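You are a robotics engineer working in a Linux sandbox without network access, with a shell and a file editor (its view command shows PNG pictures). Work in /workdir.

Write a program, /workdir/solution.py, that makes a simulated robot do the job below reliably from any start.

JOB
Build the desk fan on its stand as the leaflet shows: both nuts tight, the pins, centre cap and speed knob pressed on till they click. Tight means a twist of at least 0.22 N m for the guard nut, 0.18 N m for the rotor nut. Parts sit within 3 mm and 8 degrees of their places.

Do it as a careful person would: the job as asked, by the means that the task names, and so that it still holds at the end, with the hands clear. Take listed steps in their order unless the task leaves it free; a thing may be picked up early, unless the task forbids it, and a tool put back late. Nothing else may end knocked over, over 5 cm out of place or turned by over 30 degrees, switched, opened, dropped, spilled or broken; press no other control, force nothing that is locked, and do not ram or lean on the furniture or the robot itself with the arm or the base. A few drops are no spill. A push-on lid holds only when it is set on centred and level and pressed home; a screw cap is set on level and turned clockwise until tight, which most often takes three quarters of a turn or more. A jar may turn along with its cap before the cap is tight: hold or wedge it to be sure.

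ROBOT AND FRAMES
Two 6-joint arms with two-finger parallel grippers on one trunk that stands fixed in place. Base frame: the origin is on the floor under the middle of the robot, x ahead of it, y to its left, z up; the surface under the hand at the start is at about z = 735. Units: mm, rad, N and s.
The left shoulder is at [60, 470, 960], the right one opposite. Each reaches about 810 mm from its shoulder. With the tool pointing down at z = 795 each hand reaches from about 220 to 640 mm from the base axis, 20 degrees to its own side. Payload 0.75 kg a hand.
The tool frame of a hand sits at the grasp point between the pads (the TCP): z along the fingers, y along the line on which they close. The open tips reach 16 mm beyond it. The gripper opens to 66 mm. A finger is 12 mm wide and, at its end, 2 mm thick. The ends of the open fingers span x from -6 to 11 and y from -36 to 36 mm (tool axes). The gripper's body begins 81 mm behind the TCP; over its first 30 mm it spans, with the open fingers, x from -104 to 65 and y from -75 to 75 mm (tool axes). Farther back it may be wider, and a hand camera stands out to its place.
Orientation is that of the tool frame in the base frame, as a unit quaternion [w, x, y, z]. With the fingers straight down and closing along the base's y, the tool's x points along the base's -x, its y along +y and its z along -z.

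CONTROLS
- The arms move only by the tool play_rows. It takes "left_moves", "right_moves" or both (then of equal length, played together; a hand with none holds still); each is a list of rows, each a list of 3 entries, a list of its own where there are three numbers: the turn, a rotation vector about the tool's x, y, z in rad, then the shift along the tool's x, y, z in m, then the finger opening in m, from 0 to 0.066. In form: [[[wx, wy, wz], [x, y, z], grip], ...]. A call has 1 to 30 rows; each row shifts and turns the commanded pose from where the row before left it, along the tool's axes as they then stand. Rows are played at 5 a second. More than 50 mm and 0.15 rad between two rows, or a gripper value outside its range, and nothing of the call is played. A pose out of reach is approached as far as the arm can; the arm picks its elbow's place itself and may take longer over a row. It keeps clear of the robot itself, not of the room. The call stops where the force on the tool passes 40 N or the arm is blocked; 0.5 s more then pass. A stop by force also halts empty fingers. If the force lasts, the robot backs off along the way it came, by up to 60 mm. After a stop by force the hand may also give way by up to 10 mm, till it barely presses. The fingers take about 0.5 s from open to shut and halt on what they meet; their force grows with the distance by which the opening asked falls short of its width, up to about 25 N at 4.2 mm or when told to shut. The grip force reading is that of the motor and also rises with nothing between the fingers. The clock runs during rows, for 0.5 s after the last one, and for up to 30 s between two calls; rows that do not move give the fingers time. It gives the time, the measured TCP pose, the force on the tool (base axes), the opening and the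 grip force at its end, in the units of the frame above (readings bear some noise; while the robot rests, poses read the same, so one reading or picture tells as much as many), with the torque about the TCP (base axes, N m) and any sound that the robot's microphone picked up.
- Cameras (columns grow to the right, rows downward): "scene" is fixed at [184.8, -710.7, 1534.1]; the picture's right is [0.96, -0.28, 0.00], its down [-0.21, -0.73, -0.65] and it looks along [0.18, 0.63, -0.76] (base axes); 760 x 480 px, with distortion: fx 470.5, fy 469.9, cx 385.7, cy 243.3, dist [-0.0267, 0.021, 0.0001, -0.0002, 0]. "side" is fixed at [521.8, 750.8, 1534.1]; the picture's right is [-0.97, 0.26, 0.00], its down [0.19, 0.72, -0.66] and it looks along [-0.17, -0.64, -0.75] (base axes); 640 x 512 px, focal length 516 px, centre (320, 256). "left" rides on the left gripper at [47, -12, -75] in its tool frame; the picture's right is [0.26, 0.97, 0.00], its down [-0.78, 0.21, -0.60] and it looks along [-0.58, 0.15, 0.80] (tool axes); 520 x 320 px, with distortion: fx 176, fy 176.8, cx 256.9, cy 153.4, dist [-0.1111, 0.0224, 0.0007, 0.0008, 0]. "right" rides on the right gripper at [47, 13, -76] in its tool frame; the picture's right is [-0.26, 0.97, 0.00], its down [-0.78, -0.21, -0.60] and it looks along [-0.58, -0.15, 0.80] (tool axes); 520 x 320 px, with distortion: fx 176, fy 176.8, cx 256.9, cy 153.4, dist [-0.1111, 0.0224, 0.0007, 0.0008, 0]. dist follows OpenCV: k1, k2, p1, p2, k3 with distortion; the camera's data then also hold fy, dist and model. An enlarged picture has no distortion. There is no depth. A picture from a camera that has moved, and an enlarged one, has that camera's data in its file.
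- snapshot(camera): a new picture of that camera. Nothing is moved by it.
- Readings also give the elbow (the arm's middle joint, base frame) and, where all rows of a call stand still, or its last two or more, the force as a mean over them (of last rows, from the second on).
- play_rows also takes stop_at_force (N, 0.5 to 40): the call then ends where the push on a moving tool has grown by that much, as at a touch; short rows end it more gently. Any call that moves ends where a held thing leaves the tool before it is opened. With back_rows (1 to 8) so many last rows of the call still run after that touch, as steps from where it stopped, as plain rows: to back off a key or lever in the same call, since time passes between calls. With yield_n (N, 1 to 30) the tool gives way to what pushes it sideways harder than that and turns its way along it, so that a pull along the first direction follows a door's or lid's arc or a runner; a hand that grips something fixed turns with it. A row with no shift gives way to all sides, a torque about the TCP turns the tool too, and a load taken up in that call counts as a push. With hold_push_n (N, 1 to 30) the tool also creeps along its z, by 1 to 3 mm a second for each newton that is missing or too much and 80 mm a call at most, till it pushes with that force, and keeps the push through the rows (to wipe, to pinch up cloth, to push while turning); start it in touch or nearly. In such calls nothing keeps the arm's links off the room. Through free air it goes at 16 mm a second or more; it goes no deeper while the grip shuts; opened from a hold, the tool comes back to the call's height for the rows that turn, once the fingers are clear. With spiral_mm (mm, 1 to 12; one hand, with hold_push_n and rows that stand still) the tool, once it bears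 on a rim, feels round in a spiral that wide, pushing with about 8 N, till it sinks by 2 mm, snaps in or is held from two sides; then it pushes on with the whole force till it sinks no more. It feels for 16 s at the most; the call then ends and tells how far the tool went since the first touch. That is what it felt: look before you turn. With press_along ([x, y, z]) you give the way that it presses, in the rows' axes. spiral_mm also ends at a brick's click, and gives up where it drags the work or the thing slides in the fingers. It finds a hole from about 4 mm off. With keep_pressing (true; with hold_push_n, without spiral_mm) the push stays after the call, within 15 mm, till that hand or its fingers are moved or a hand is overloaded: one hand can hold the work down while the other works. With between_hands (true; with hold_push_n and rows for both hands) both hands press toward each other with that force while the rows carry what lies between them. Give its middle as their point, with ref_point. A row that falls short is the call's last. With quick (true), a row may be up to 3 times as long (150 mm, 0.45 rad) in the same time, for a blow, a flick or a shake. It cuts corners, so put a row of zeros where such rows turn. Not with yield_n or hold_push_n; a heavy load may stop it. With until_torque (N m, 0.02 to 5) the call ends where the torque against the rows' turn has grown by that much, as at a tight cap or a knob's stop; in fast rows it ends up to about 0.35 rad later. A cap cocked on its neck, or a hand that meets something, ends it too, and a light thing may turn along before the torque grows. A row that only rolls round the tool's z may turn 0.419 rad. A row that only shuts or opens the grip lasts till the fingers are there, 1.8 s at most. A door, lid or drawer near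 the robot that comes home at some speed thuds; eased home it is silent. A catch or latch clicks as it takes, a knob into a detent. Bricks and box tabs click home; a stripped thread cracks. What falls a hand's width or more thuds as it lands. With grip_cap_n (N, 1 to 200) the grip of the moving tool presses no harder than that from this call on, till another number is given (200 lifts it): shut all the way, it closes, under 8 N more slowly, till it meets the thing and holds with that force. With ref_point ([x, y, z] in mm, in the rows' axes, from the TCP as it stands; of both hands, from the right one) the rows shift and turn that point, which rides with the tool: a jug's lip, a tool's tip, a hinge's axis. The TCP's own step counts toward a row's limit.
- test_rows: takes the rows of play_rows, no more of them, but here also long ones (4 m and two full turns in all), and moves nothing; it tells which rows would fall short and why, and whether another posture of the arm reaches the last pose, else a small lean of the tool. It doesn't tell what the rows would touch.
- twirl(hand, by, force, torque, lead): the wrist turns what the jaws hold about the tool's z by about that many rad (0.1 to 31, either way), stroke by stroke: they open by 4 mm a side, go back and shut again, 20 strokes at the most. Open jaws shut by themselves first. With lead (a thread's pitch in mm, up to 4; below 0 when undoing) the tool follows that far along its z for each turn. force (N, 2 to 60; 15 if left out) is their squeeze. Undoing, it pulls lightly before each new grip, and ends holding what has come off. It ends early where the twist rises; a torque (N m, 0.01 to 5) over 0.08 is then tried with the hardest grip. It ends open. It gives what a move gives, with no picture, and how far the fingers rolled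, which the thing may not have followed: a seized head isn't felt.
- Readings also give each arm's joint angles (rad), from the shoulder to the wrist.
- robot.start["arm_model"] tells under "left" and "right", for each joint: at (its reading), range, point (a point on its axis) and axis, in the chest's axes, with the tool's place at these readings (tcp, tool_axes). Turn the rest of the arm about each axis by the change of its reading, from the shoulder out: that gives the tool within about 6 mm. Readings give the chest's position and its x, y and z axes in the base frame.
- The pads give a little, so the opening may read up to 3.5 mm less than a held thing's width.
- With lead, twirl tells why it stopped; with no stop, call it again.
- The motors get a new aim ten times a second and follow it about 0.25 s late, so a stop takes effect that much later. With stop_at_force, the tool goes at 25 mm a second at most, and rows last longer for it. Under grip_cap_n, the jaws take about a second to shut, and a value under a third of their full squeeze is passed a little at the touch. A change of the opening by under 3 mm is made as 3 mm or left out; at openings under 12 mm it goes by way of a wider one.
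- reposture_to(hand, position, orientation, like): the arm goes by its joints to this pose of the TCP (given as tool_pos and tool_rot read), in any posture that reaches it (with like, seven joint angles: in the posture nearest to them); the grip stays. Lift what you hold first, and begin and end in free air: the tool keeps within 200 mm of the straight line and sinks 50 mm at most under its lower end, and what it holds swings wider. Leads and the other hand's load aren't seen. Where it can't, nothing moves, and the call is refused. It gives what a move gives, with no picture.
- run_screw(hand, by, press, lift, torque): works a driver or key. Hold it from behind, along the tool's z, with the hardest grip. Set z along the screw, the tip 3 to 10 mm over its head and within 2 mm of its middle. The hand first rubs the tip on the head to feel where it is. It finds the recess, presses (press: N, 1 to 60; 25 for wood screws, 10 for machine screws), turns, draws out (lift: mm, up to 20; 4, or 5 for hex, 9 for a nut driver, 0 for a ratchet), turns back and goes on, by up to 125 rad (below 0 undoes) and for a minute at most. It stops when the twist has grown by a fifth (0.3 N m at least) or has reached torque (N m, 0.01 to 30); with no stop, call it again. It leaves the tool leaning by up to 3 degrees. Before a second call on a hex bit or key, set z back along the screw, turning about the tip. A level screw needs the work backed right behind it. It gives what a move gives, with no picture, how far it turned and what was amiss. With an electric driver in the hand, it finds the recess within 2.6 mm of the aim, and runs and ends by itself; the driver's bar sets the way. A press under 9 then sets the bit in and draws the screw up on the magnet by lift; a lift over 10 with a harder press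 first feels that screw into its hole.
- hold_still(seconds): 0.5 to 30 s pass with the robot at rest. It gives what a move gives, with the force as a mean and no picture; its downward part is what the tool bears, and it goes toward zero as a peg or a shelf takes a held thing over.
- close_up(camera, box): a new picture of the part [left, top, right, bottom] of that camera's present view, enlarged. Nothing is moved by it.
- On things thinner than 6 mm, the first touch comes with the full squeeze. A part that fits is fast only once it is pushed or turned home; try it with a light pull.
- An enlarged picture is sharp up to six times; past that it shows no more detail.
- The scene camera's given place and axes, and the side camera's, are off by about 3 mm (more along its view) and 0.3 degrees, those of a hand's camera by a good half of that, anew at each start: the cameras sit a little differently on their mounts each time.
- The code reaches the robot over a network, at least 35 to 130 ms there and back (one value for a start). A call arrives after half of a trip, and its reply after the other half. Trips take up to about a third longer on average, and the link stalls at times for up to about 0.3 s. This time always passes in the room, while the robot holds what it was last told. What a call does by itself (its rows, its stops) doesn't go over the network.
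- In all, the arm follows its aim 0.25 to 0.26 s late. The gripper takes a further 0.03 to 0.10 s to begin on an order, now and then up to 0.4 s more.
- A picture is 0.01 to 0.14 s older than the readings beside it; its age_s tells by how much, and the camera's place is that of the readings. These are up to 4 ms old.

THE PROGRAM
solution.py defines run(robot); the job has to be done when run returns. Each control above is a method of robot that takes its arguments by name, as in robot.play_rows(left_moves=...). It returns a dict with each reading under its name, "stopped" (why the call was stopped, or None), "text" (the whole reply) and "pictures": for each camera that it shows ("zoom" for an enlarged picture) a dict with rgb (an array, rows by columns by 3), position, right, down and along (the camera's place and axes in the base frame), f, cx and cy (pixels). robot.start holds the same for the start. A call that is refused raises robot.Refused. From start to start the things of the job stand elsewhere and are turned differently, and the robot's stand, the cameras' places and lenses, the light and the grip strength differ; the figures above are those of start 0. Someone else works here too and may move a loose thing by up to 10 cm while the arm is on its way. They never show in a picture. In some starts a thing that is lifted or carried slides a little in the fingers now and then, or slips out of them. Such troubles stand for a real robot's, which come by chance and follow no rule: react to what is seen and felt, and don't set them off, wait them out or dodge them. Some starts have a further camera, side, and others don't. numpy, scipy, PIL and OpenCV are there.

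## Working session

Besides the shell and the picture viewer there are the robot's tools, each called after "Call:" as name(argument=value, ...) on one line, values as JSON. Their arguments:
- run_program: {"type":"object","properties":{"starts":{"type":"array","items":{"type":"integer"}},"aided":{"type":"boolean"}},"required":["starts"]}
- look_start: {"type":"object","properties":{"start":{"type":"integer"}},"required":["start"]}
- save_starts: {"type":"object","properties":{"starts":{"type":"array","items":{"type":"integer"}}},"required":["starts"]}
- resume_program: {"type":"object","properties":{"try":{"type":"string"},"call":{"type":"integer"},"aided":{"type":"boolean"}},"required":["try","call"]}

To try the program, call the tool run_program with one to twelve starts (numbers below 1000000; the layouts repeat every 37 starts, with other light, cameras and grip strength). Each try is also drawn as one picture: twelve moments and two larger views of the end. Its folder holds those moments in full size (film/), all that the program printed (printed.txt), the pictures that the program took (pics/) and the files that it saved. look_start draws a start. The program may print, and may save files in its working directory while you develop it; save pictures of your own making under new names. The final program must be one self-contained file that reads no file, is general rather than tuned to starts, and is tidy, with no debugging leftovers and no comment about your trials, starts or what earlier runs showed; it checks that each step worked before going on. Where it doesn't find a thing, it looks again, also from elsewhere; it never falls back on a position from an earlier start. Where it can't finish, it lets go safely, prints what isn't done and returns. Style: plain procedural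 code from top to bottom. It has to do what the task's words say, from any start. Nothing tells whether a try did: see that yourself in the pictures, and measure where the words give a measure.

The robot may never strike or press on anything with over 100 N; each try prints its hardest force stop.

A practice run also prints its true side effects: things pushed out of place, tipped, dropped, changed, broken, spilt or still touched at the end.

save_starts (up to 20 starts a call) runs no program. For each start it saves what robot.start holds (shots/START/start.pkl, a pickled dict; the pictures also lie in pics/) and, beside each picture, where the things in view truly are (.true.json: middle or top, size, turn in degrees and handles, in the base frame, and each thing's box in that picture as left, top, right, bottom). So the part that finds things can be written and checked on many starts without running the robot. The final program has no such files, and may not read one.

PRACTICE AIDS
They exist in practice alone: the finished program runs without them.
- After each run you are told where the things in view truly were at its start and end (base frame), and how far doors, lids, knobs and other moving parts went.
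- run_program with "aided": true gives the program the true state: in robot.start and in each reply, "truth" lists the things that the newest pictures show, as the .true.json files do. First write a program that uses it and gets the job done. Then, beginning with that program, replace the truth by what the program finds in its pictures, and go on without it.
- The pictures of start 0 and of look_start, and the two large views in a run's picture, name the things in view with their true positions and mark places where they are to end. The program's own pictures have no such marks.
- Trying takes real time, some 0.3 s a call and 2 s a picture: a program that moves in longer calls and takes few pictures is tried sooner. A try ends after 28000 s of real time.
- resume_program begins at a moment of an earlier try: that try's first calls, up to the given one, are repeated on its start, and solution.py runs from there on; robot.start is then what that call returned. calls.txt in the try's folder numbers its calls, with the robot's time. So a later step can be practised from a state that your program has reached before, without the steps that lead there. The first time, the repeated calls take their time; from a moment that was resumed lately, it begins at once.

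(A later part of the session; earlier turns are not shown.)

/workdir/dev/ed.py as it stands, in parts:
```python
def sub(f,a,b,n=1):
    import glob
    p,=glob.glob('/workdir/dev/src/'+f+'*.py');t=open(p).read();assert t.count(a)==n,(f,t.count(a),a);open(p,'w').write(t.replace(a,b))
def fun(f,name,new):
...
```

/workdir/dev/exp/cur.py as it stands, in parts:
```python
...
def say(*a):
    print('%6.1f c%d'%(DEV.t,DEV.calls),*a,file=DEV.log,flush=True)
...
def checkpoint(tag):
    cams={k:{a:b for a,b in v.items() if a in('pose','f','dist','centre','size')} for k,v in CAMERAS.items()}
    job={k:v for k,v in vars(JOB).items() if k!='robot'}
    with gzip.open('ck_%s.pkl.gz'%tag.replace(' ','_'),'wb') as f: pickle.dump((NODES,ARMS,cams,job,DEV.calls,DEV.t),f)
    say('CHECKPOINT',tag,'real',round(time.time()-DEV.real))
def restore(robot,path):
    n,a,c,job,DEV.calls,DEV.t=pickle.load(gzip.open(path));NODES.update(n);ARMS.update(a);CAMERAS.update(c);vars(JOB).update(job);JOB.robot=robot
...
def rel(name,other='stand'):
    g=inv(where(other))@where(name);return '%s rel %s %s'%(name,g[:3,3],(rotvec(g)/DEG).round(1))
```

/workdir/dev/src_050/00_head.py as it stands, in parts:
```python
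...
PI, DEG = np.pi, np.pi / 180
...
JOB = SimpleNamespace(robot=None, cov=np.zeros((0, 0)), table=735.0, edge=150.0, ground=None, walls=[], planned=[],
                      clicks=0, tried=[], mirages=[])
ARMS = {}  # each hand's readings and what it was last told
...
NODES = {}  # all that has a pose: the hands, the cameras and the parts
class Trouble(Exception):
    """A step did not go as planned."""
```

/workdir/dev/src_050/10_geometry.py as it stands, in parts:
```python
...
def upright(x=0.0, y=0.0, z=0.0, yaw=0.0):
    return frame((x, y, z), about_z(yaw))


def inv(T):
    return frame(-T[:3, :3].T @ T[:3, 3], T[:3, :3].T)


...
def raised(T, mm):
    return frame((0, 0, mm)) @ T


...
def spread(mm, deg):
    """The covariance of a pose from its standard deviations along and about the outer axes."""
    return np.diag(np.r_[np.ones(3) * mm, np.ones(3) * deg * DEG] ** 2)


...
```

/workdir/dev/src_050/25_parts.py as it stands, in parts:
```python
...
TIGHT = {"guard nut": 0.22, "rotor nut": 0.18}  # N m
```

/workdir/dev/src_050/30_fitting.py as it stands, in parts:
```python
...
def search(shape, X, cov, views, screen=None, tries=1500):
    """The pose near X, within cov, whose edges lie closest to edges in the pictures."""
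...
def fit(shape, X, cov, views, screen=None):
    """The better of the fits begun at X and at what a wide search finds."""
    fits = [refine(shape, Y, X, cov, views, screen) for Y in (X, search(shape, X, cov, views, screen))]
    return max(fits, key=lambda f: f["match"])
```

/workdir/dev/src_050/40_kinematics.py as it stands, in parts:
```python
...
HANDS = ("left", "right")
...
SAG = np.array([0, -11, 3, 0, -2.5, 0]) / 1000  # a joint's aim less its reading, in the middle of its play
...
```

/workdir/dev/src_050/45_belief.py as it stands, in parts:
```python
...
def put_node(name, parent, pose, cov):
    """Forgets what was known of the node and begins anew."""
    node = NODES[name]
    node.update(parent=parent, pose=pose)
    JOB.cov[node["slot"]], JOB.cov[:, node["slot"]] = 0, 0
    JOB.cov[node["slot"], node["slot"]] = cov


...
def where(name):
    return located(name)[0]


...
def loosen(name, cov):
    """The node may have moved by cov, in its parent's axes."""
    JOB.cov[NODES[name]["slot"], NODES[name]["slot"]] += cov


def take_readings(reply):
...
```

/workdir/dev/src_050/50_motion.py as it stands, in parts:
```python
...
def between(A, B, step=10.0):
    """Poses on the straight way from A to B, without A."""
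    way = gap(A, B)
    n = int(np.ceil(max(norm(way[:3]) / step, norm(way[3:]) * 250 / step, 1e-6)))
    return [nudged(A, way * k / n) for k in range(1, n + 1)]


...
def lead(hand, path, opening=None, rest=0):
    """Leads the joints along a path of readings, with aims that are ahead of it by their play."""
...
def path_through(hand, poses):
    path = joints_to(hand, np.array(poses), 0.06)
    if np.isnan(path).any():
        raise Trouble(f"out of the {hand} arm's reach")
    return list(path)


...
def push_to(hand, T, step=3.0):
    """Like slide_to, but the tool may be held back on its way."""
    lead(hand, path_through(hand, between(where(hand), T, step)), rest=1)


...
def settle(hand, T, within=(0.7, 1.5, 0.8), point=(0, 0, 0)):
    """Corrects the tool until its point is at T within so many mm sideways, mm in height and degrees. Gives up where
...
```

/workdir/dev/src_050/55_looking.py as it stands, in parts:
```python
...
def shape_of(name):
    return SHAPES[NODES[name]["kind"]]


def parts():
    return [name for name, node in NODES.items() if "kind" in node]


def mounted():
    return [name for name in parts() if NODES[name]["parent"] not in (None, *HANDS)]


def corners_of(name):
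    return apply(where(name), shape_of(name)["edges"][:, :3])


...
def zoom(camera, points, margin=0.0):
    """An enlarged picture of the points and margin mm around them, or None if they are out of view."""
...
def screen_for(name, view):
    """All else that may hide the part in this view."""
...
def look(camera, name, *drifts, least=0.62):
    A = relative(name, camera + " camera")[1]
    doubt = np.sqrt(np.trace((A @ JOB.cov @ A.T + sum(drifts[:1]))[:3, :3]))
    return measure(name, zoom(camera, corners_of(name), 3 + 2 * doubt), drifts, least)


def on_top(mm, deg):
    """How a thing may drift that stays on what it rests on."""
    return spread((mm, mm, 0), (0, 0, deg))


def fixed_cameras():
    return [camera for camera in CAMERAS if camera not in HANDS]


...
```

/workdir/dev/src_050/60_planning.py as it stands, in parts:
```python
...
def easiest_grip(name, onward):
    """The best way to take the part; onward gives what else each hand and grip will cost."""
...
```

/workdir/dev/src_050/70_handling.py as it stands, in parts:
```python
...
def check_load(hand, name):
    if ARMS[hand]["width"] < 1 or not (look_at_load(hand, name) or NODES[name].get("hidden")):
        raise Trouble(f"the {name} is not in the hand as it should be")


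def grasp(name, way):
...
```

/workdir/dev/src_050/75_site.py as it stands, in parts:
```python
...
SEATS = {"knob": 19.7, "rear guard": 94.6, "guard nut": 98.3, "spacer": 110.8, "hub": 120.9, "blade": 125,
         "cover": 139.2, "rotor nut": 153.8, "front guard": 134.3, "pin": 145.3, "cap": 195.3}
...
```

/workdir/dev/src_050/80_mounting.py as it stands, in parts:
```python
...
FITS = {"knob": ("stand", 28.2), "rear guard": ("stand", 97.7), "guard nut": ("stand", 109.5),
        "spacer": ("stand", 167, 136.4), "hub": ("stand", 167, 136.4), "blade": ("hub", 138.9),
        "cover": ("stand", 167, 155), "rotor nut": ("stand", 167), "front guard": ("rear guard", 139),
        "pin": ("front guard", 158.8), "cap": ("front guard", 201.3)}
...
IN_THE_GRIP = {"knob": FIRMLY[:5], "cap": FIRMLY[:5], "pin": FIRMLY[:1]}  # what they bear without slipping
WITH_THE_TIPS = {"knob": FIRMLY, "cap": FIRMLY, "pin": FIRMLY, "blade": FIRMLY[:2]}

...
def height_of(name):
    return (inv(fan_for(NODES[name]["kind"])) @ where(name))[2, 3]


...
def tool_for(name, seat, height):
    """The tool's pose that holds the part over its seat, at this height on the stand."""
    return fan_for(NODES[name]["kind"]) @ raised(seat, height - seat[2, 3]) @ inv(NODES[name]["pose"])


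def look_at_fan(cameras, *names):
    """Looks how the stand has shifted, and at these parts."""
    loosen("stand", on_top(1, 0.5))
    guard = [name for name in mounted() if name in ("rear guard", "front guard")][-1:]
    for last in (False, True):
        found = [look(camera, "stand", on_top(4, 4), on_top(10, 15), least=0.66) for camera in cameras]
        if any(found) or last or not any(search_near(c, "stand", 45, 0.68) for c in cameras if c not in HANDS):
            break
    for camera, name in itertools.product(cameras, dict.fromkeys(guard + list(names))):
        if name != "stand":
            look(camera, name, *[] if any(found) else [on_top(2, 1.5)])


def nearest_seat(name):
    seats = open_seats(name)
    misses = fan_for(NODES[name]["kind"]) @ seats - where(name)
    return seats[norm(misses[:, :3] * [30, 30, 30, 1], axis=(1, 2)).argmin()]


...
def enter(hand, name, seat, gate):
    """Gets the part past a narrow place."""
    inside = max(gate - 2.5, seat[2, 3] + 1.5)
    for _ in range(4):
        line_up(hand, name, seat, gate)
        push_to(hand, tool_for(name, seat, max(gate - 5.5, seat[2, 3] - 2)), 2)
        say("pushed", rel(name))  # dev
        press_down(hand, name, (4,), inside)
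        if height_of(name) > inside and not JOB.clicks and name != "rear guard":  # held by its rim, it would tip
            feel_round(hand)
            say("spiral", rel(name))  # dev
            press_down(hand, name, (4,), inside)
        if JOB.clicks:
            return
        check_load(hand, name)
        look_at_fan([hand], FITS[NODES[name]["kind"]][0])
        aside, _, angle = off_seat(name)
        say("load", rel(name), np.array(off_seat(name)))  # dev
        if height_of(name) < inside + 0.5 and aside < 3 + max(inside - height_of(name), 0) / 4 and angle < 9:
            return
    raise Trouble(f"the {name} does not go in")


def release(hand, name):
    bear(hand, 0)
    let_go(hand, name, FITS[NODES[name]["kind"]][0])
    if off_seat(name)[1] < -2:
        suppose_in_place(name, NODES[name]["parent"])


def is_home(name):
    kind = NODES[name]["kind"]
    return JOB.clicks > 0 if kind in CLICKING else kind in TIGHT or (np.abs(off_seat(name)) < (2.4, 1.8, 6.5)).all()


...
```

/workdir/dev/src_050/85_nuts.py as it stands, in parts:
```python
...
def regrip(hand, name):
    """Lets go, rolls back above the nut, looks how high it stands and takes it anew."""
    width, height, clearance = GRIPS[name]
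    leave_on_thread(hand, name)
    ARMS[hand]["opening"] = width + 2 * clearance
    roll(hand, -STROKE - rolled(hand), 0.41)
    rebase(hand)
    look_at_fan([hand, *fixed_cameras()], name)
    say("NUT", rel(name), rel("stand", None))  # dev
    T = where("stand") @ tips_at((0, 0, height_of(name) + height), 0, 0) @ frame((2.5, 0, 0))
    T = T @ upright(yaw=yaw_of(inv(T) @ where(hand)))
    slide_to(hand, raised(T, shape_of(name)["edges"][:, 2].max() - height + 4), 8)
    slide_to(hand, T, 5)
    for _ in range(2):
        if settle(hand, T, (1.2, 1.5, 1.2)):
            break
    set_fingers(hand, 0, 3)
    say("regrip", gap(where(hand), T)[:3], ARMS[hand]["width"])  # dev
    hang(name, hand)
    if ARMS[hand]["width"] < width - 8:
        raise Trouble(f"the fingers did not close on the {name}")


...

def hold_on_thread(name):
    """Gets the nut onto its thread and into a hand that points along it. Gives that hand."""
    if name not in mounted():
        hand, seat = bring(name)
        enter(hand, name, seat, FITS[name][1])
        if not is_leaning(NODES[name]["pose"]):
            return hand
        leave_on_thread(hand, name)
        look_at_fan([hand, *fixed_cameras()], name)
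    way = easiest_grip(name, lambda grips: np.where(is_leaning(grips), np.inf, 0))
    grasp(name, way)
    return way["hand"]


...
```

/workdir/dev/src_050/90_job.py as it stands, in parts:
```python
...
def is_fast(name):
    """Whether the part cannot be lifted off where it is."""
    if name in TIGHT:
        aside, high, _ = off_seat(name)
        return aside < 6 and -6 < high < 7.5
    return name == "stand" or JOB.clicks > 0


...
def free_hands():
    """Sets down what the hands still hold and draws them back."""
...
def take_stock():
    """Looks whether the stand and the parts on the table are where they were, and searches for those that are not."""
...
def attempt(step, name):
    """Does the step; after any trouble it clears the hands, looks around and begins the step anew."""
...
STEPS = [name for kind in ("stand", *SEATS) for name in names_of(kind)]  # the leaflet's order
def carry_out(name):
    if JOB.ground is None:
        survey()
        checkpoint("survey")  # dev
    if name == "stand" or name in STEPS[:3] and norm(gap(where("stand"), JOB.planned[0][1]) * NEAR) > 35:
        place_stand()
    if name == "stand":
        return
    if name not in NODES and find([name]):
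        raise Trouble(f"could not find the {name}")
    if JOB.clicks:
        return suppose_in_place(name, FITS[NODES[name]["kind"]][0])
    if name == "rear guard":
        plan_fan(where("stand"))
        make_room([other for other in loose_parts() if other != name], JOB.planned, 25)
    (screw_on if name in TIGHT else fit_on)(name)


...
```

```bash
cd /workdir; cat dev/src/70_handling.py
```

```text
# ---------------------------------------------------------------- taking parts and putting them down

def look_at_load(hand, name):
    """Looks how the part sits in the fingers now. One that is held far from its middle tips more easily."""
    arm = NODES[name]["pose"][:3, 3] - TIP
    slips = [carried(spread((mm, 0.1, mm), (deg / (2 if norm(arm) > 70 else 4), deg, deg / 4)), arm)
             for mm, deg in ((0.6, 1), (2.5, 5), (5, 14))]
    loosen(name, slips[0])
    return look(hand, name, *slips[1:], least=0.55)


def check_load(hand, name):
    if ARMS[hand]["width"] < 1 or not (look_at_load(hand, name) or NODES[name].get("hidden")):
        raise Trouble(f"the {name} is not in the hand as it should be")


def grasp(name, way):
    hand, grip = way["hand"], way["grip"]
    park(other_hand(hand))
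    hover = max(35, corners_of(name)[:, 2].max() - apply(where(name) @ grip, TIP)[2] + 12)
    travel(hand, raised(where(name) @ grip, hover), way["opening"])
    loosen(name, on_top(1.5, 5 * (NODES[name]["kind"] in ("pin", "blade", "hub"))))
    found = look(hand, name, on_top(6, 20), least=0.58)
    doubtful = NODES[name]["parent"] is None and (not found or NODES[name]["kind"] == "pin" and found["match"] < 0.88)
    shifted = doubtful and search_near(hand, name, 8, 0.72)
    if shifted or not found:
        if not shifted and name != "stand":
            del NODES[name]
        raise Trouble(f"the {name} is not where it was")
    slide_to(hand, raised(where(name) @ grip, hover - 22), 8, rest=1)
    if not look(hand, name, on_top(6, 20), least=0.55):
        raise Trouble(f"the {name} is no longer where it was")
    slide_to(hand, where(name) @ grip, 5)
    settle(hand, where(name) @ grip, (1.2, 1.2, 1.5), TIP)
    if set_fingers(hand, 0, 4)["stopped"]:
        set_fingers(hand, 0, 4)
    say("grip", name, ARMS[hand]["width"], gap(where(hand), where(name) @ grip)[:3])  # dev
    if not -7 < ARMS[hand]["width"] - way["width"] < 2 or ARMS[hand]["width"] < 1:
        raise Trouble(f"the fingers did not close on the {name}")
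    hang(name, hand)
    askew = abs(wrap(np.arcsin(np.clip(grip[2, 1], -1, 1)), PI / 2)) / DEG  # the fingers may turn it square by so much
    loosen(name, spread((0.7 + askew / 8, 2, 0.4), (2 + askew / 2, 1, 3 + askew)))


def take(name, way):
    grasp(name, way)
    slide_to(way["hand"], raised(where(way["hand"]), 28), 7, rest=1)
    check_load(way["hand"], name)


def draw_up(hand, rise):
    """Raises the hand. An arm that is still pressing down needs more than one go, unless it holds something."""
    top = where(hand)[2, 3] + rise
    for _ in range(1 if held_by(hand) else 3):
        path = column(hand, where(hand), top - where(hand)[2, 3])[1:] or [ARMS[hand]["q"]]
        follow(hand, path, rest=1)
        if where(hand)[2, 3] > true_tool(hand, path[-1])[2, 3] - 8:
            break
        say("LOW", where(hand)[2, 3] - top)  # dev


def let_go(hand, name, parent, by=10):
    """Opens the fingers by so much and draws the hand up from the part, which stays with parent."""
    set_fingers(hand, min(ARMS[hand]["width"] + by, 66), 3)
    hang(name, parent)
    loosen(name, spread(1.2, 2))
    rebase(hand)
    draw_up(hand, max(corners_of(name)[:, 2].max() - apply(where(hand), TIP)[2], 0) + 22)


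def lower(hand, name, X):
    travel(hand, raised(X @ inv(NODES[name]["pose"]), 18))
    look_at_load(hand, name)
    slide_to(hand, raised(X @ inv(NODES[name]["pose"]), 5), 4, rest=1)
    push_to(hand, raised(X @ inv(NODES[name]["pose"]), -1.5))
    say("lowered", where(name)[:3, 3] - X[:3, 3])  # dev
    press(hand, NODES[name]["pose"][:3, 3], (2, 4), where(name)[2, 3] - X[2, 3] - 0.7)
    bear(hand, 0)


def put_down(hand, name, X):
    lower(hand, name, X)
    let_go(hand, name, None)
    rest_on_table(name)
    look(hand, name, on_top(6, 20))


def spot_for(hand, name, X):
    """The nearest free spot where the hand can leave its part the way it rests at X, or just over such a spot if the
    fingers stand out; None if there is none."""
    spots, detour = free_spots(name, X)
    grip, things = inv(NODES[name]["pose"]), obstacles(hand, standing(name) + JOB.planned)
    upright_grip = reach_costs(spots[:, :3, 3], (0,))[HANDS.index(hand)]
    cost = arm_cost(hand, spots @ grip, 35) + np.minimum(upright_grip, 3) + detour
    for lift, k in itertools.product((0, 3, 6, 10, 16), np.argsort(cost)[:min(200, np.isfinite(cost).sum())]):
        T = raised(spots[k], lift) @ grip
        if arm_cost(hand, T, 35) < np.inf and crowding(hand, T, min(ARMS[hand]["width"] + 12, 66), things, 35) < 6:
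            return raised(spots[k], lift)
    return None


def inspect(name):
    """Looks from close by how the part rests. If it is not to be seen there, the next search leaves that place out."""
    X = frame(corners_of(name).mean(0))
    try:
        hand, pose = easiest_approach(name, X, (-25, 0, 65), 66)
        park(other_hand(hand))
        travel(hand, X @ pose, 66)
        if not (search_near(hand, name, 12, 0.68) or look(hand, name, on_top(3, 10), least=0.58)):
            raise Trouble(f"the {name} is not where it seemed to be")
    except Trouble:
        JOB.mirages.append(X[:3, 3])
        del NODES[name]
        raise
    NODES[name]["unsure"] = False


def swings(X, T, beyond):
    """For each tool pose on the fallen part at X, the turn about the fingers' line that sets the part upright, as far
    as the hand then leans by no more than beyond."""
    line, along = T[..., :3, 1], T[..., :3, 2]
    axis = line * np.sign(np.cross(line, X[:3, 2] - 0.2 * along)[..., 2:] + 1e-9)
    return axis * np.clip(beyond - np.arcsin(np.cross(axis, along)[..., 2:]), 0, lean_of(X))


def turn_over(name, beyond):
    """Takes a fallen part with the hand leaning one way, and puts it down with the hand leaning the other way."""
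    X = where(name)
    way = easiest_grip(name, lambda grips: 4 * (abs(grips[:, 2, 1]) - norm(swings(X, X @ grips, beyond), axis=1)))
    hand, swing = way["hand"], swings(X, X @ way["grip"], beyond)
    say("TURN", name, hand, X[2, :3], norm(swing) / DEG)  # dev
    grasp(name, way)
    draw_up(hand, 30)
    for share in (1, 0.8, 0.6):
        spot = spot_for(hand, name, lowered(NODES[name]["kind"], nudged(where(name), np.r_[0, 0, 0, share * swing])))
        if spot is not None:
            put_down(hand, name, spot)
            NODES[name]["unsure"] = True
            return
    raise Trouble(f"no room to turn the {name} over")


def set_upright(name):
    """If the part may have fallen over, sees to it that it rests in its usual way."""
    for beyond in (30, 38, 38, 45, 45):
        if NODES[name].get("unsure"):
            inspect(name)
        if not has_fallen(NODES[name]["kind"], where(name)):
            return
        turn_over(name, beyond * DEG)
    raise Trouble(f"the {name} does not come upright")


def fetch(name, goals, rise, straight=False):
    """Gets the part into a hand that can take it to one of the goals, by way of the table if need be."""
    set_upright(name)
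    for k in range(4):
        way = plan(name, goals, rise, straight, relay=RELAY * (1 + k))
        say("PLAN", name, way["hand"], "cost %.2f" % way["cost"], way["final"], way["goal"][:3, 3].round(), "tilt", (np.arccos(-0.999999 * np.array([(where(name) @ way["grip"])[2, 2], (way["goal"] @ way["grip"])[2, 2]])) / DEG).round())  # dev
        if way["cost"] == np.inf:
            break
        take(name, way)
        if way["final"]:
            return way
        put_down(way["hand"], name, way["goal"])
    raise Trouble(f"no way to bring the {name} to its place")
```

```bash
cd /workdir; python - <<'E'
import glob,re,collections
import numpy as np
rows=[]
for f in sorted(glob.glob('runs/04[3579]*/log.txt')+glob.glob('runs/050*/log.txt')):
    if '050_start20' in f: continue
    t=open(f).read()
    if '===== guard nut' not in t: continue
    seg=t.split('===== guard nut')[1].split('===== spacer')[0].split('\n');cur=[]
    for l in seg:
        if 'stroke' in l: cur=[]
        m=re.search(r'see \d+ (\w+) rear guard m([\d.]+) n(\d+) s(\d+) (BAD)?',l)
        if m: cur.append((m.group(1),float(m.group(2)),m.group(5) is None))
        if ' NUT ' in l: rows.append((f,cur))
print(len(rows),'none good',[r for r in rows if not any(c[2] for c in r[1])])
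print('best',np.percentile([max(c[1] for c in r[1]) for r in rows],[0,1,5,50]))
for cam in('scene','side','left','right'):
    v=[c for r in rows for c in r[1] if c[0]==cam];print(cam,len(v),sum(not c[2] for c in v),np.percentile([c[1] for c in v],[0,1,5,50]))
E
cat dev/src/30_fitting.py | sed -n '/^def fit/,$p'; cat dev/src/45_belief.py; cat dev/exp/r2.py
```

```text
409 none good []
best [0.88 0.88 0.9  0.92]
scene 465 0 [0.77   0.8164 0.87   0.91  ]
side 373 0 [0.78   0.7972 0.85   0.91  ]
left 323 1 [0.85 0.86 0.88 0.91]
right 142 0 [0.86 0.86 0.87 0.91]
def fit(shape, X, cov, views, screen=None):
    """The better of the fits begun at X and at what a wide search finds."""
    fits = [refine(shape, Y, X, cov, views, screen) for Y in (X, search(shape, X, cov, views, screen))]
    return max(fits, key=lambda f: f["match"])


# ---------------------------------------------------------------- where everything is: one Kalman filter
# Each node has a pose in its parent's frame (None is the room). A hand hangs on its arm's six unknown joint
# offsets, a hand camera and a held part on the hand, and a mounted part on the stand.

SLACK = spread(0.8, 0.2)  # what the joint offsets leave unexplained
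SLACK_FADES = 0.7  # rad of joint travel


def add_node(name, parent, pose, cov, **more):
    NODES[name] = {"parent": parent, "pose": pose, "slot": slice(len(JOB.cov), len(JOB.cov) + 6), **more}
    JOB.cov = block_diag(JOB.cov, cov)


def put_node(name, parent, pose, cov):
    """Forgets what was known of the node and begins anew."""
    node = NODES[name]
    node.update(parent=parent, pose=pose)
    JOB.cov[node["slot"]], JOB.cov[:, node["slot"]] = 0, 0
    JOB.cov[node["slot"], node["slot"]] = cov


def located(name):
    """A node's pose in the room, and how the filter's state nudges it."""
    if name is None:
        return np.eye(4), np.zeros((6, len(JOB.cov)))
    node = NODES[name]
    outer, A = located(node["parent"])
    if "hand" in node:
        q = ARMS[node["hand"]]["q"] + node["pose"]
        A[:, node["slot"]] = jacobian(node["hand"], q)
        return tool_at(node["hand"], q), A
    X = outer @ node["pose"]
    A = lever(X[:3, 3] - outer[:3, 3]) @ A
    A[:, node["slot"]] += block_diag(outer[:3, :3], outer[:3, :3])
    return X, A


def where(name):
    return located(name)[0]


def relative(name, other):
    """A node's pose in the room, and how the state nudges it against the other node."""
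    (X, A), (Y, B) = located(name), located(other)
    return X, A - lever(X[:3, 3] - Y[:3, 3]) @ B


def learn(A, info, pull):
    """Takes in a measurement of the nudge A @ state, given as its information and information times value."""
    gain = JOB.cov @ A.T @ np.linalg.inv(np.eye(6) + info @ A @ JOB.cov @ A.T)
    step = gain @ pull
    JOB.cov = JOB.cov - gain @ info @ A @ JOB.cov
    JOB.cov = (JOB.cov + JOB.cov.T) / 2
    for node in NODES.values():
        part = step[node["slot"]]
        node["pose"] = node["pose"] + part if "hand" in node else nudged(node["pose"], part)


def pin_down(name, other, pose, cov):
    """Takes in that a node stands at pose in the other's frame, within cov in that frame's axes."""
    (X, A), Y = relative(name, other), where(other)
    info = np.linalg.inv(turned(cov, Y[:3, :3]))
    learn(A, info, info @ gap(X, Y @ pose))


def hang(name, parent):
    """From now on the node rides with this parent."""
    (X, A), Y, slot = relative(name, parent), where(parent), NODES[name]["slot"]
    F = np.eye(len(JOB.cov))
    F[slot] = block_diag(Y[:3, :3].T, Y[:3, :3].T) @ A
    JOB.cov = F @ JOB.cov @ F.T
    NODES[name].update(parent=parent, pose=inv(Y) @ X)


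def loosen(name, cov):
    """The node may have moved by cov, in its parent's axes."""
    JOB.cov[NODES[name]["slot"], NODES[name]["slot"]] += cov


def take_readings(reply):
    JOB.clicks += any(line.startswith("heard") and "snap" in line for line in reply["text"].split("\n"))
    for hand, arm in ARMS.items():
        q, rough = joints_for(hand, read_pose(reply, hand)), read_joints(reply, hand)
        q = q if abs(q - rough).max() < 0.05 else rough
        keep, node = np.exp(-norm((q - arm["q"]) * [1, 1, 1, 1, 1, 0.5]) / SLACK_FADES), NODES[hand]
        node["pose"] = nudged(np.eye(4), keep * gap(np.eye(4), node["pose"]))
        JOB.cov[node["slot"]] *= keep
        JOB.cov[:, node["slot"]] *= keep
        loosen(hand, (1 - keep ** 2) * SLACK)
        twist = read_pose(reply, hand)[:3, 2] @ reply[hand + "_torque"]
        arm.update(q=q, width=reply[hand + "_grip_width"], twist=twist)
        arm["force"] = np.array(reply[hand + "_force"])  # dev


def begin(robot):
    JOB.robot = robot
    for hand in HANDS:
        T = read_pose(robot.start, hand)
        q = joints_for(hand, T)
        ARMS[hand] = {"q": q, "aim": q + SAG, "side": np.zeros(6), "opening": 66.0}
        at_tips = jacobian(hand, joints_for(hand, pointing((400, 150 * SIDE[hand], JOB.table + 100))))[:3] / 6
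        offsets = np.linalg.inv(np.diag((np.array([2, 2, 2.5, 3, 3, 3]) * DEG) ** -2) + at_tips.T @ at_tips)
        add_node(hand + " arm", None, np.zeros(6), offsets, hand=hand)
        add_node(hand, hand + " arm", np.eye(4), SLACK)
    for name, picture in robot.start["pictures"].items():
        CAMERAS[name] = view_of(picture)
        if name in HANDS:
            mount = inv(read_pose(robot.start, name)) @ CAMERAS[name]["pose"]
            add_node(name + " camera", name, mount, spread(1.8, 0.2))
        else:
            add_node(name + " camera", None, CAMERAS[name]["pose"], spread(4, 0.3))
    take_readings(robot.start)


def resume(robot,path,steps):
    restore(robot,path)
    for name in steps:
        say('=====',name);attempt(carry_out,name);checkpoint(name)
    free_hands()
def main(robot): resume(robot,'/workdir/runs/043_start10/ck_cover.pkl.gz',STEPS[STEPS.index('rotor nut'):])
```

```bash
cd /workdir; export OMP_NUM_THREADS=1; python - <<'E'
import sys;sys.path.insert(0,'/workdir/dev')
from ed import *
sub('80','''    """Looks how the stand has shifted, and at these parts."""''','''    """Looks how the stand has shifted, and at its outer guard and these parts. Gives those that it saw."""''')
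sub('80','''    for camera, name in itertools.product(cameras, dict.fromkeys(guard + list(names))):
        if name != "stand":
            look(camera, name, *[] if any(found) else [on_top(2, 1.5)])
''','''    return [name for camera, name in itertools.product(cameras, dict.fromkeys(guard + list(names)))
            if name != "stand" and look(camera, name, *[] if any(found) else [on_top(2, 1.5)])]
''')
sub('80','''        if height_of(name) > inside and not JOB.clicks and name != "rear guard":  # held by its rim, it would tip
''','''        if height_of(name) > inside and not JOB.clicks and name not in NO_FEELING:
''')
sub('80','''WITH_THE_TIPS = ''','''NO_FEELING = ("rear guard", "guard nut")  # feeling round would tip the loose guard or jolt it off its square
WITH_THE_TIPS = ''')
sub('85','''    look_at_fan([hand, *fixed_cameras()], name)
    say("NUT"''','''    if "rear guard" not in look_at_fan([hand, *fixed_cameras()], name) and name == "guard nut":
        raise Trouble("the rear guard has come off its square")
    say("NUT"''')
sub('85','''def hold_on_thread(name):''','''def turn_guard_back(name, gate):
    """Takes the guard by its rim, turns it to its nearest seat without lifting it against the nut, and lowers it."""
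    way = easiest_grip(name, is_leaning)
    hand, seat = way["hand"], nearest_seat(name)
    grasp(name, way)
    poses = between(where(name), where("stand") @ raised(seat, gate + 1.5 - seat[2, 3]), 4)
    lead(hand, path_through(hand, [X @ inv(NODES[name]["pose"]) for X in poses]), rest=1)
    check_load(hand, name)
    look_at_fan([hand])
    settle(hand, tool_for(name, seat, gate + 1.5), (0.6, 1.2, 0.8), NODES[name]["pose"][:3, 3])
    push_to(hand, tool_for(name, seat, SEATS[name] - 2), 2)
    say("turned back", rel(name))  # dev
    release(hand, name)


def check_rear_guard():
    """Till its nut is down, the rear guard can jump off its square and lie turned on top of it."""
    name = "rear guard"
    for _ in range(3):
        if name in look_at_fan(fixed_cameras()) and is_home(name):
            return
        view = zoom("scene", corners_of(name), 25)
        poses = [where("stand") @ upright(z=SEATS[name] + 2, yaw=yaw * DEG) for yaw in range(0, 90, 5)]
        fits = [fit(shape_of(name), X, spread(2, 2.5), [view], screen_for(name, view)) for X in poses]
        best = max(fits, key=lambda found: found["match"])
        if best["match"] < 0.7:
            raise Trouble(f"the {name} is not on the stand")
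        put_node(name, "stand", inv(where("stand")) @ best["pose"], spread(2, 1))
        say("GUARD", rel(name), np.array([f["match"] for f in fits]))  # dev
        if not is_home(name):
            turn_guard_back(name, FITS[name][1])
    raise Trouble(f"the {name} does not go back on its square")


def hold_on_thread(name):''')
sub('90','''    return name == "stand" or JOB.clicks > 0
''','''    return name == "stand" or name == "rear guard" and "guard nut" in mounted() or JOB.clicks > 0
''')
sub('90','''    (screw_on if name in TIGHT else fit_on)(name)''','''    if name == "guard nut":
        check_rear_guard()
    (screw_on if name in TIGHT else fit_on)(name)''')
E
cat > dev/exp/e30.py <<'E'
def main(robot):
    restore(robot,'/workdir/runs/050_start20/ck_rear_guard.pkl.gz');take_readings(robot.start)
    for h in HANDS: ARMS[h]['aim']=ARMS[h]['q']+SAG;ARMS[h]['opening']=ARMS[h]['width']
    put_node('guard nut','stand',upright(z=106.1),spread((0.3,0.3,2),0.5))
    loosen('stand',on_top(4,2));JOB.clicks=0
    free_hands();take_stock()
    for name in STEPS[3:5]:
        say('=====',name);attempt(carry_out,name);checkpoint(name)
    free_hands()
E
dev/x.sh exp/e30.py; sed -n 280,287p runs/050_start20/calls.txt; sed -n '/^def refine/,/^def fit/p' dev/src/30_fitting.py
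```

```text
2559 lines
280 284.4 s play_rows
281 285.9 s play_rows
282 287.5 s play_rows
283 288.8 s play_rows
284 292.3 s play_rows
285 292.4 s close_up
286 292.8 s close_up
287 293.4 s close_up
def refine(shape, X, prior, cov, views, screen=None, reaches=(5, 4, 3, 2.5, 2.5, 2.5)):
    """Least squares on the edge offsets. Gives the pose, what the pictures tell about it, and the share of the
    edges that was found."""
    stiffness = np.linalg.inv(cov + 1e-12 * np.eye(6))
    for turn, reach in enumerate(reaches):
        if turn in (0, 3):
            seen = [(view, sample(shape, X, view, screen)) for view in views]
        H, pull, found, count = np.zeros((6, 6)), np.zeros(6), 0.0, 0.0
        for view, marks in seen:
            if len(marks["w"]):
                uv, normal, J = imaged(marks, X, view)
                J = np.einsum("ni,nij->nj", normal, J)
                offset, clear = nearest_edges(view, uv, normal, reach)
                w = marks["w"] * clear / (1 + (offset / (0.3 * reach)) ** 2) ** 2
                H += (J.T * w) @ J / EDGE_NOISE ** 2
                pull += (J.T * w) @ offset / EDGE_NOISE ** 2
                found += marks["w"] @ (clear * (abs(offset) < 1.3))
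                count += marks["w"].sum()
        pull += H @ gap(prior, X)
        step = np.linalg.solve(H + stiffness, pull)
        X = nudged(prior, step)
    return {"pose": X, "info": H, "pull": pull, "match": found / max(count, 10.0), "count": count,
            "surprise": step @ stiffness @ step}


def fit(shape, X, cov, views, screen=None):
```

Call:
resume_program(try="050_start20", call=284, aided=true)

```text
start 20: the program ran to its end; ended at 581 s after 260 calls; force stops 1, the hardest at 40 N; side effects: none; picture: runs/051_start20/film.png
truly, at the start (base frame, mm): fan stand middle [472.0, 10.0, 818.0], turned -91.0 degrees; rear guard middle [599.0, 240.0, 757.0], turned 78.0 degrees; brass spacer middle [413.0, -157.0, 740.0], turned -135.0 degrees; rotor hub middle [331.0, 217.0, 744.0], turned 173.0 degrees; fan blade middle [302.0, 82.0, 748.0], turned 129.0 degrees; fan blade middle [327.0, -122.0, 748.0], turned -63.0 degrees; fan blade middle [433.0, -242.0, 748.0], turned 179.0 degrees; fan blade middle [567.0, -381.0, 748.0], turned 30.0 degrees; hub cover middle [342.0, 307.0, 742.0], turned -6.0 degrees; front guard middle [587.0, -180.0, 768.0], turned 178.0 degrees; guard nut middle [437.0, 130.0, 741.0], turned -95.0 degrees; rotor nut middle [323.0, 494.0, 745.0], turned -135.0 degrees; guard pin middle [465.0, -125.0, 742.0], turned -104.0 degrees; guard pin middle [460.0, -333.0, 742.0], turned 102.0 degrees; guard pin middle [388.0, -295.0, 742.0], turned -164.0 degrees; guard pin middle [425.0, -102.0, 742.0], turned -167.0 degrees
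truly, at the end (base frame, mm): fan stand middle [357.0, 64.0, 818.0], turned -104.0 degrees; rear guard middle [391.0, 55.0, 852.0], turned 76.0 degrees; brass spacer middle [391.0, 56.0, 851.0], turned -50.0 degrees; rotor hub middle [331.0, 217.0, 744.0], turned 173.0 degrees; fan blade middle [349.0, 413.0, 748.0], turned 160.0 degrees; fan blade middle [327.0, -122.0, 748.0], turned -63.0 degrees; fan blade middle [433.0, -242.0, 748.0], turned 179.0 degrees; fan blade middle [567.0, -381.0, 748.0], turned 30.0 degrees; hub cover middle [342.0, 307.0, 742.0], turned -6.0 degrees; front guard middle [587.0, -180.0, 768.0], turned 178.0 degrees; guard nut middle [391.0, 56.0, 839.0], turned 178.0 degrees; rotor nut middle [323.0, 494.0, 745.0], turned -135.0 degrees; guard pin middle [465.0, -125.0, 742.0], turned -104.0 degrees; guard pin middle [460.0, -333.0, 742.0], turned 102.0 degrees; guard pin middle [388.0, -295.0, 742.0], turned -164.0 degrees; guard pin middle [425.0, -102.0, 742.0], turned -167.0 degrees
```

```bash
cd /workdir; grep -v " see " runs/051_start20/log.txt | cut -c1-230 | head -60
```

```text
 304.5 c254 GONE []
 304.5 c254 ===== guard nut
 304.5 c259 GUARD rear guard rel [-0.29  1.03 97.23] [-2.3  1.8 83.9] [0.9  0.61 0.62 0.62 0.62 0.62 0.62 0.6  0.6  0.6  0.59 0.6  0.59 0.6  0.6  0.91 0.9  0.9 ]
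 325.9 c266 grip rear guard 3.2 [-1.67 -0.9   0.81]
 332.8 c272 turned back rear guard rel [ 0.29  1.47 94.6 ] [-0.  -0.2 90.2]
 350.0 c289 grip guard nut 48.8 [-0.47  0.88 -0.46]
 353.5 c291 stroke 7.9 2.84 48.8
 361.0 c304 NUT guard nut rel [ -0.02   0.05 105.5 ] [-0. -0.  0.] stand rel [396.51  54.72 735.06] [ -0.  -0. -97.]
 370.5 c309 regrip [-0.54 -0.47  1.37] 47.2
 375.6 c311 stroke 7.2 2.84 46.5
 383.1 c324 NUT guard nut rel [  0.01   0.07 104.13] [ 0.1 -0.1 -0. ] stand rel [395.92  55.41 735.06] [ -0.   -0.  -97.1]
 390.6 c327 regrip [-0.01  0.16  0.39] 45.5
 395.7 c329 stroke 5.8 2.84 45.2
 403.2 c342 NUT guard nut rel [ -0.     0.05 102.83] [ 0. -0. -0.] stand rel [395.64  55.27 735.06] [ -0.   -0.  -97.1]
 413.2 c348 regrip [-0.02  0.74 -1.56] 47.2
 418.3 c350 stroke 4.5 2.84 46.0
 425.9 c363 NUT guard nut rel [  0.12  -0.04 101.47] [ 0.  -0.2  0. ] stand rel [395.77  54.16 735.06] [ -0.   -0.1 -97.9]
 435.0 c368 regrip [-0.58  1.21  0.16] 48.0
 440.1 c370 stroke 3.2 2.84 46.5
 447.9 c383 NUT guard nut rel [  0.07   0.01 100.23] [ 0.1 -0.2 -0. ] stand rel [395.29  54.64 735.06] [ -0.   -0.1 -98.4]
 455.4 c386 regrip [ 0.34 -0.59  0.83] 48.8
 472.0 c388 stroke 1.9 2.14 48.8
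 479.3 c401 NUT guard nut rel [-0.02  0.12 99.13] [ 0.1 -0.1  0. ] stand rel [394.85  54.48 735.06] [ -0.   -0.1 -98.7]
 488.5 c406 regrip [ 0.32 -0.58  1.08] 47.0
 499.8 c408   < play_rows stopped in row 20 (left hand): the torque grew by the amount asked; the commanded pose is now the measured one []
 502.8 c410 twist 0.21 5.5
 504.1 c411 twist 0.4 5.5
 505.4 c412 twist 0.47 5.5
 510.1 c424 DONE guard nut rel [-0.2   0.43 98.05] [ 0.1 -0.3 90.8] [ 0.47 -0.25  0.32] [True, True, True]
 510.1 c424 CHECKPOINT guard nut real 519
 510.1 c424 ===== spacer
 510.1 c424 PLAN spacer right cost 1.16 True [395.  54. 846.] tilt [28. 28.]
 527.4 c432 grip spacer 17.8 [0.76 0.41 0.5 ]
 549.3 c466 lined up True spacer rel [ -0.31  -0.42 170.1 ] [   0.8   -0.1 -165.2]
 551.1 c467 pushed spacer rel [ -4.6   -1.17 166.08] [  -1.5    0.  -165. ]
 552.4 c468 bear 4 [-2.6 -4.3  8.5] [ 0.1 -0.  -0.1]
 562.4 c469   < play_rows stopped in row 5 (right hand): it sank and bears again, or is held from two sides; the commanded pose is now the measured one ['the right tool went since the first touch: [0.8, -5.6, -55.7]']
 562.4 c469 spiral spacer rel [  0.71   1.31 109.93] [  -0.1   -0.6 -164.7]
 562.4 c472 load spacer rel [ -0.3    0.12 111.44] [   4.8   -2.4 -164.1] [0.32 0.64 3.73]
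 567.3 c484 DONE spacer rel [ -0.36   0.25 110.48] [   1.    -0.  -164.6] [ 0.44 -0.32  0.67] [True, False, True]
 567.3 c484 CHECKPOINT spacer real 596
 580.6 c490 end; real 602
```

```bash
cd /workdir; cp -r dev/src dev/src_051; RUN=050 dev/S 23 "===== pin 4" 28 | cut -c1-220; echo; RUN=050 dev/S 27 "===== pin 4" 28 | cut -c1-220; echo; RUN=050 dev/S 26 "===== front guard" 28 | cut -c1-220
```

```text
===== pin 4
PLAN pin 4 right cost 7.47 False [ 325. -191.  741.] tilt [ 9. 10.] SEARCH pin 4 right old m0.80 n72 best m0.80 n72 [ 0.04 -0.11  0.83] lean 90
grip pin 4 11.3 [0.25 0.21 0.9 ] lowered [-0.01  0.02  0.59]
PLAN pin 4 left cost 5.58 True [304. 113. 884.] tilt [45. 45.] SEARCH pin 4 left old m0.86 n63 best m0.86 n63 [ 1.01 -0.85 -0.62] lean 90
  < play_rows None ["left hand out of reach, approached as far as the arm can: row 2 (row 2: the arm would meet the robot's body; short by 5.0 mm and 0.017 r
TROUBLE the left arm fell short
GONE []
PLAN pin 4 right cost 6.98 True [304. 113. 884.] tilt [45. 46.] SEARCH pin 4 right old m0.85 n63 best m0.85 n64 [ 0.44 -0.69 -0.51] lean 90
grip pin 4 11.3 [-1.2  -0.8   0.17]
lined up True pin 4 rel [ 70.23  70.09 159.53] [ -0.7   0.7 119.3]
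pushed pin 4 rel [ 71.07  71.93 155.57] [ -0.1   0.1 120.1]
load pin 4 rel [ 71.18  71.88 155.57] [ -0.   -0.2 120. ] [ 1.59 10.18  0.19]
down pin 4 rel [ 71.26  71.05 152.74] [ -0.6   0.5 120.4]
bear 7 [3.7 5.2 7.4] [-0.82 -1.59 -3.66]
DONE pin 4 rel [ 69.79  71.4  149.7 ] [ -1.    0.7 119.9] [1.07 4.31 1.06] [True, True, False]
PLAN approach right cost 0.50 27.999999999999993
down [2.38 0.26 2.25]
bear 7 [ -2.6 -10.6  11.3] [-0.5  -0.2   0.87]
  < play_rows None ['heard: snap']
bear 11 [-2.2 -3.5 12.6] [ 4.99 -3.19 -3.64]
DONE pin 4 rel [ 69.89  70.79 145.47] [ -1.3  -1.7 119.5] [0.53 0.08 1.84] [True, True, False]
===== cap
PLAN cap left cost 0.70 True [367.  35. 930.] tilt [15. 15.]
grip cap 36.3 [-0.94  0.64 -0.64]
lined up True cap rel [ -0.61  -0.59 203.92] [  0.2  -0.1 134.8]
pushed cap rel [ -0.3   -0.6  196.89] [  0.1   0.2 134.8]
load cap rel [ -0.92  -0.58 196.92] [  0.1   0.2 135. ] [0.54 1.45 0.14]
down cap rel [ -1.42  -0.94 196.78] [  0.4   0.5 134.7]

===== pin 4
PLAN pin 4 right cost 15.02 False [526.  35. 741.] tilt [28. 27.] SEARCH pin 4 right old m0.85 n66 best m0.85 n66 [ 0.15  0.47 -1.07] lean 91
grip pin 4 11.2 [-0.19  0.23 -0.32]
TROUBLE out of the right arm's reach lowered [ 1.47  1.62 -0.7 ]
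GONE []
PLAN pin 4 right cost 10.97 False [499. -40. 741.] tilt [ 9. 10.]
grip pin 4 11.4 [-0.43 -0.83 -3.28] lowered [-0.74  0.75 -1.65]
PLAN pin 4 left cost 5.22 True [381.  72. 885.] tilt [37. 55.] SEARCH pin 4 left old m0.90 n73 best m0.90 n73 [-0.24 -0.01 -1.15] lean 91
grip pin 4 11.3 [ 0.08 -0.53 -0.71]
lined up True pin 4 rel [ 70.15 -69.77 161.05] [ 0.4 -0.2  0.7]
pushed pin 4 rel [ 69.05 -70.68 156.78] [-0.1  0.4  0.6]
bear 4 [-0.1 -1.6  6.1] [-0.43  0.72 -2.32]
load pin 4 rel [ 69.34 -69.97 154.44] [-0.4 -1.3  0.6] [0.97 9.11 1.41]
down pin 4 rel [ 67.05 -71.65 154.09] [-0.1  1.2  1. ]
bear 7 [-0.1 -1.6 10.5] [-0.82  1.44 -3.77]
DONE pin 4 rel [ 70.28 -69.89 150.55] [-1.7 -2.9  3.5] [0.06 5.25 3.47] [True, True, True]
PLAN approach left cost 0.01 0.0
down [ 1.19 -1.85  0.28]
bear 7 [-2.8  2.5 11.2] [ 1.07 -0.01 -0.03]
bear 11 [ 1.5 -0.3 14.6] [-0.23 -1.02 -0.57]
bear 15 [ 2.7 -5.5 22.5] [ 2.3   0.65 -1.18]
  < play_rows None ['heard: snap']
bear 19 [ 6.8 -2.6 21.5] [-0.09 -0.7  -5.03]
DONE pin 4 rel [ 70.26 -69.81 145.22] [-3.2  3.   2.8] [ 0.16 -0.08  4.4 ] [True, True, True]
===== cap
PLAN cap left cost 0.23 True [313.   0. 931.] tilt [0. 0.]
grip cap 36.3 [-0.51 -0.86 -0.7 ]
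lined up True cap rel [ -1.25  -0.07 204.7 ] [   0.1   -0.2 -103.9]

===== front guard
PLAN front guard right cost 2.00 True [384. 126. 870.] tilt [38. 38.]
grip front guard 42.0 [-0.43 -1.    0.4 ]
  < play_rows stopped in row 5 (right hand): the held thing left the tool; the commanded pose is now the measured one []
TROUBLE the right arm was stopped: stopped in row 5 (right hand): the held thing left the tool; the commanded pose is now the measured one
GONE ['front guard']
PLAN front guard right cost 2.05 True [384. 126. 870.] tilt [38. 38.]
grip front guard 42.0 [-0.07 -0.25 -0.38]
  < play_rows stopped in row 5 (right hand): the held thing left the tool; the commanded pose is now the measured one []
TROUBLE the right arm was stopped: stopped in row 5 (right hand): the held thing left the tool; the commanded pose is now the measured one
GONE ['front guard']
PLAN front guard right cost 2.06 True [384. 126. 870.] tilt [38. 38.]
grip front guard 42.0 [-0.81 -0.42 -0.36]
lined up False front guard rel [ -0.34  -0.08 141.35] [ -0.1  -0.  -88.4]
pushed front guard rel [ -0.75  -1.3  134.23] [ -0.2   0.1 -88.9]
load front guard rel [ -0.83  -0.55 134.68] [ -0.    0.1 -89. ] [1.34 0.21 0.52]
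DONE front guard rel [ -0.92   0.16 134.14] [  0.1   0.  -88.5] [ 1.28 -0.32  0.11] [True, True, True]
===== pin 1
PLAN pin 1 right cost 2.88 True [429.  36. 884.] tilt [36. 55.]
grip pin 1 11.1 [-1.25  0.22  0.32]
lined up False pin 1 rel [-72.22  69.59 160.27] [ -0.4  -0.2 106.7]
pushed pin 1 rel [-74.88  68.55 153.99] [ -0.    0.  106.1]
load pin 1 rel [-74.82  68.38 153.76] [ -0.5   0.5 106.4] [1.24 8.39 0.68]
down pin 1 rel [-74.61  66.3  151.73] [ -0.9   0.8 106.1]
bear 7 [-2.1  0.  11.8] [-2.18  0.63 -2.65]
DONE pin 1 rel [-72.98  66.61 148.17] [ -0.7  -0.1 106.9] [2.23 2.67 0.68] [True, False, False]
PLAN approach right cost 0.49 27.999999999999993
down [ 0.62 -0.02  2.01]
```

```bash
cd /workdir; python - <<'E'
import glob,re,collections
ev=[];tot=collections.Counter()
for f in sorted(glob.glob('runs/0[345][0-9]_*/log.txt')):
    r=int(f.split('/')[1][:3])
    if r not in(31,33,43,45,47,49,50): continue
    last=None
    for l in open(f):
        m=re.search(r'PLAN ([a-z ]+?)( \d)? (left|right) cost.*tilt \[ ?(\d+)',l)
        if m: last=(m.group(1),int(m.group(4)));tot[last]+=1
        if 'grip stand' in l: last=('stand',0);tot[last]+=1
        if '< play_rows' in l and 'left the tool' in l: ev.append((f.split('/')[1],last,re.search(r'row (\d+)',l).group(1)))
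for e in ev: print(e,tot[e[1]])
print({k:v for k,v in tot.items() if k[0]=='front guard'})
E
```

```text
('033_start18', ('pin', 36), '30') 169
('033_start7', ('front guard', 0), '12') 29
('045_start11', ('spacer', 0), '5') 44
('045_start8', ('rear guard', 0), '7') 76
('045_start8', ('front guard', 38), '5') 21
('045_start8', ('front guard', 38), '5') 21
('049_start199', None, '15') 0
('049_start199', ('front guard', 0), '8') 29
('050_start26', ('front guard', 38), '5') 21
('050_start26', ('front guard', 38), '5') 21
{('front guard', 15): 12, ('front guard', 28): 15, ('front guard', 47): 7, ('front guard', 0): 29, ('front guard', 38): 21}
```

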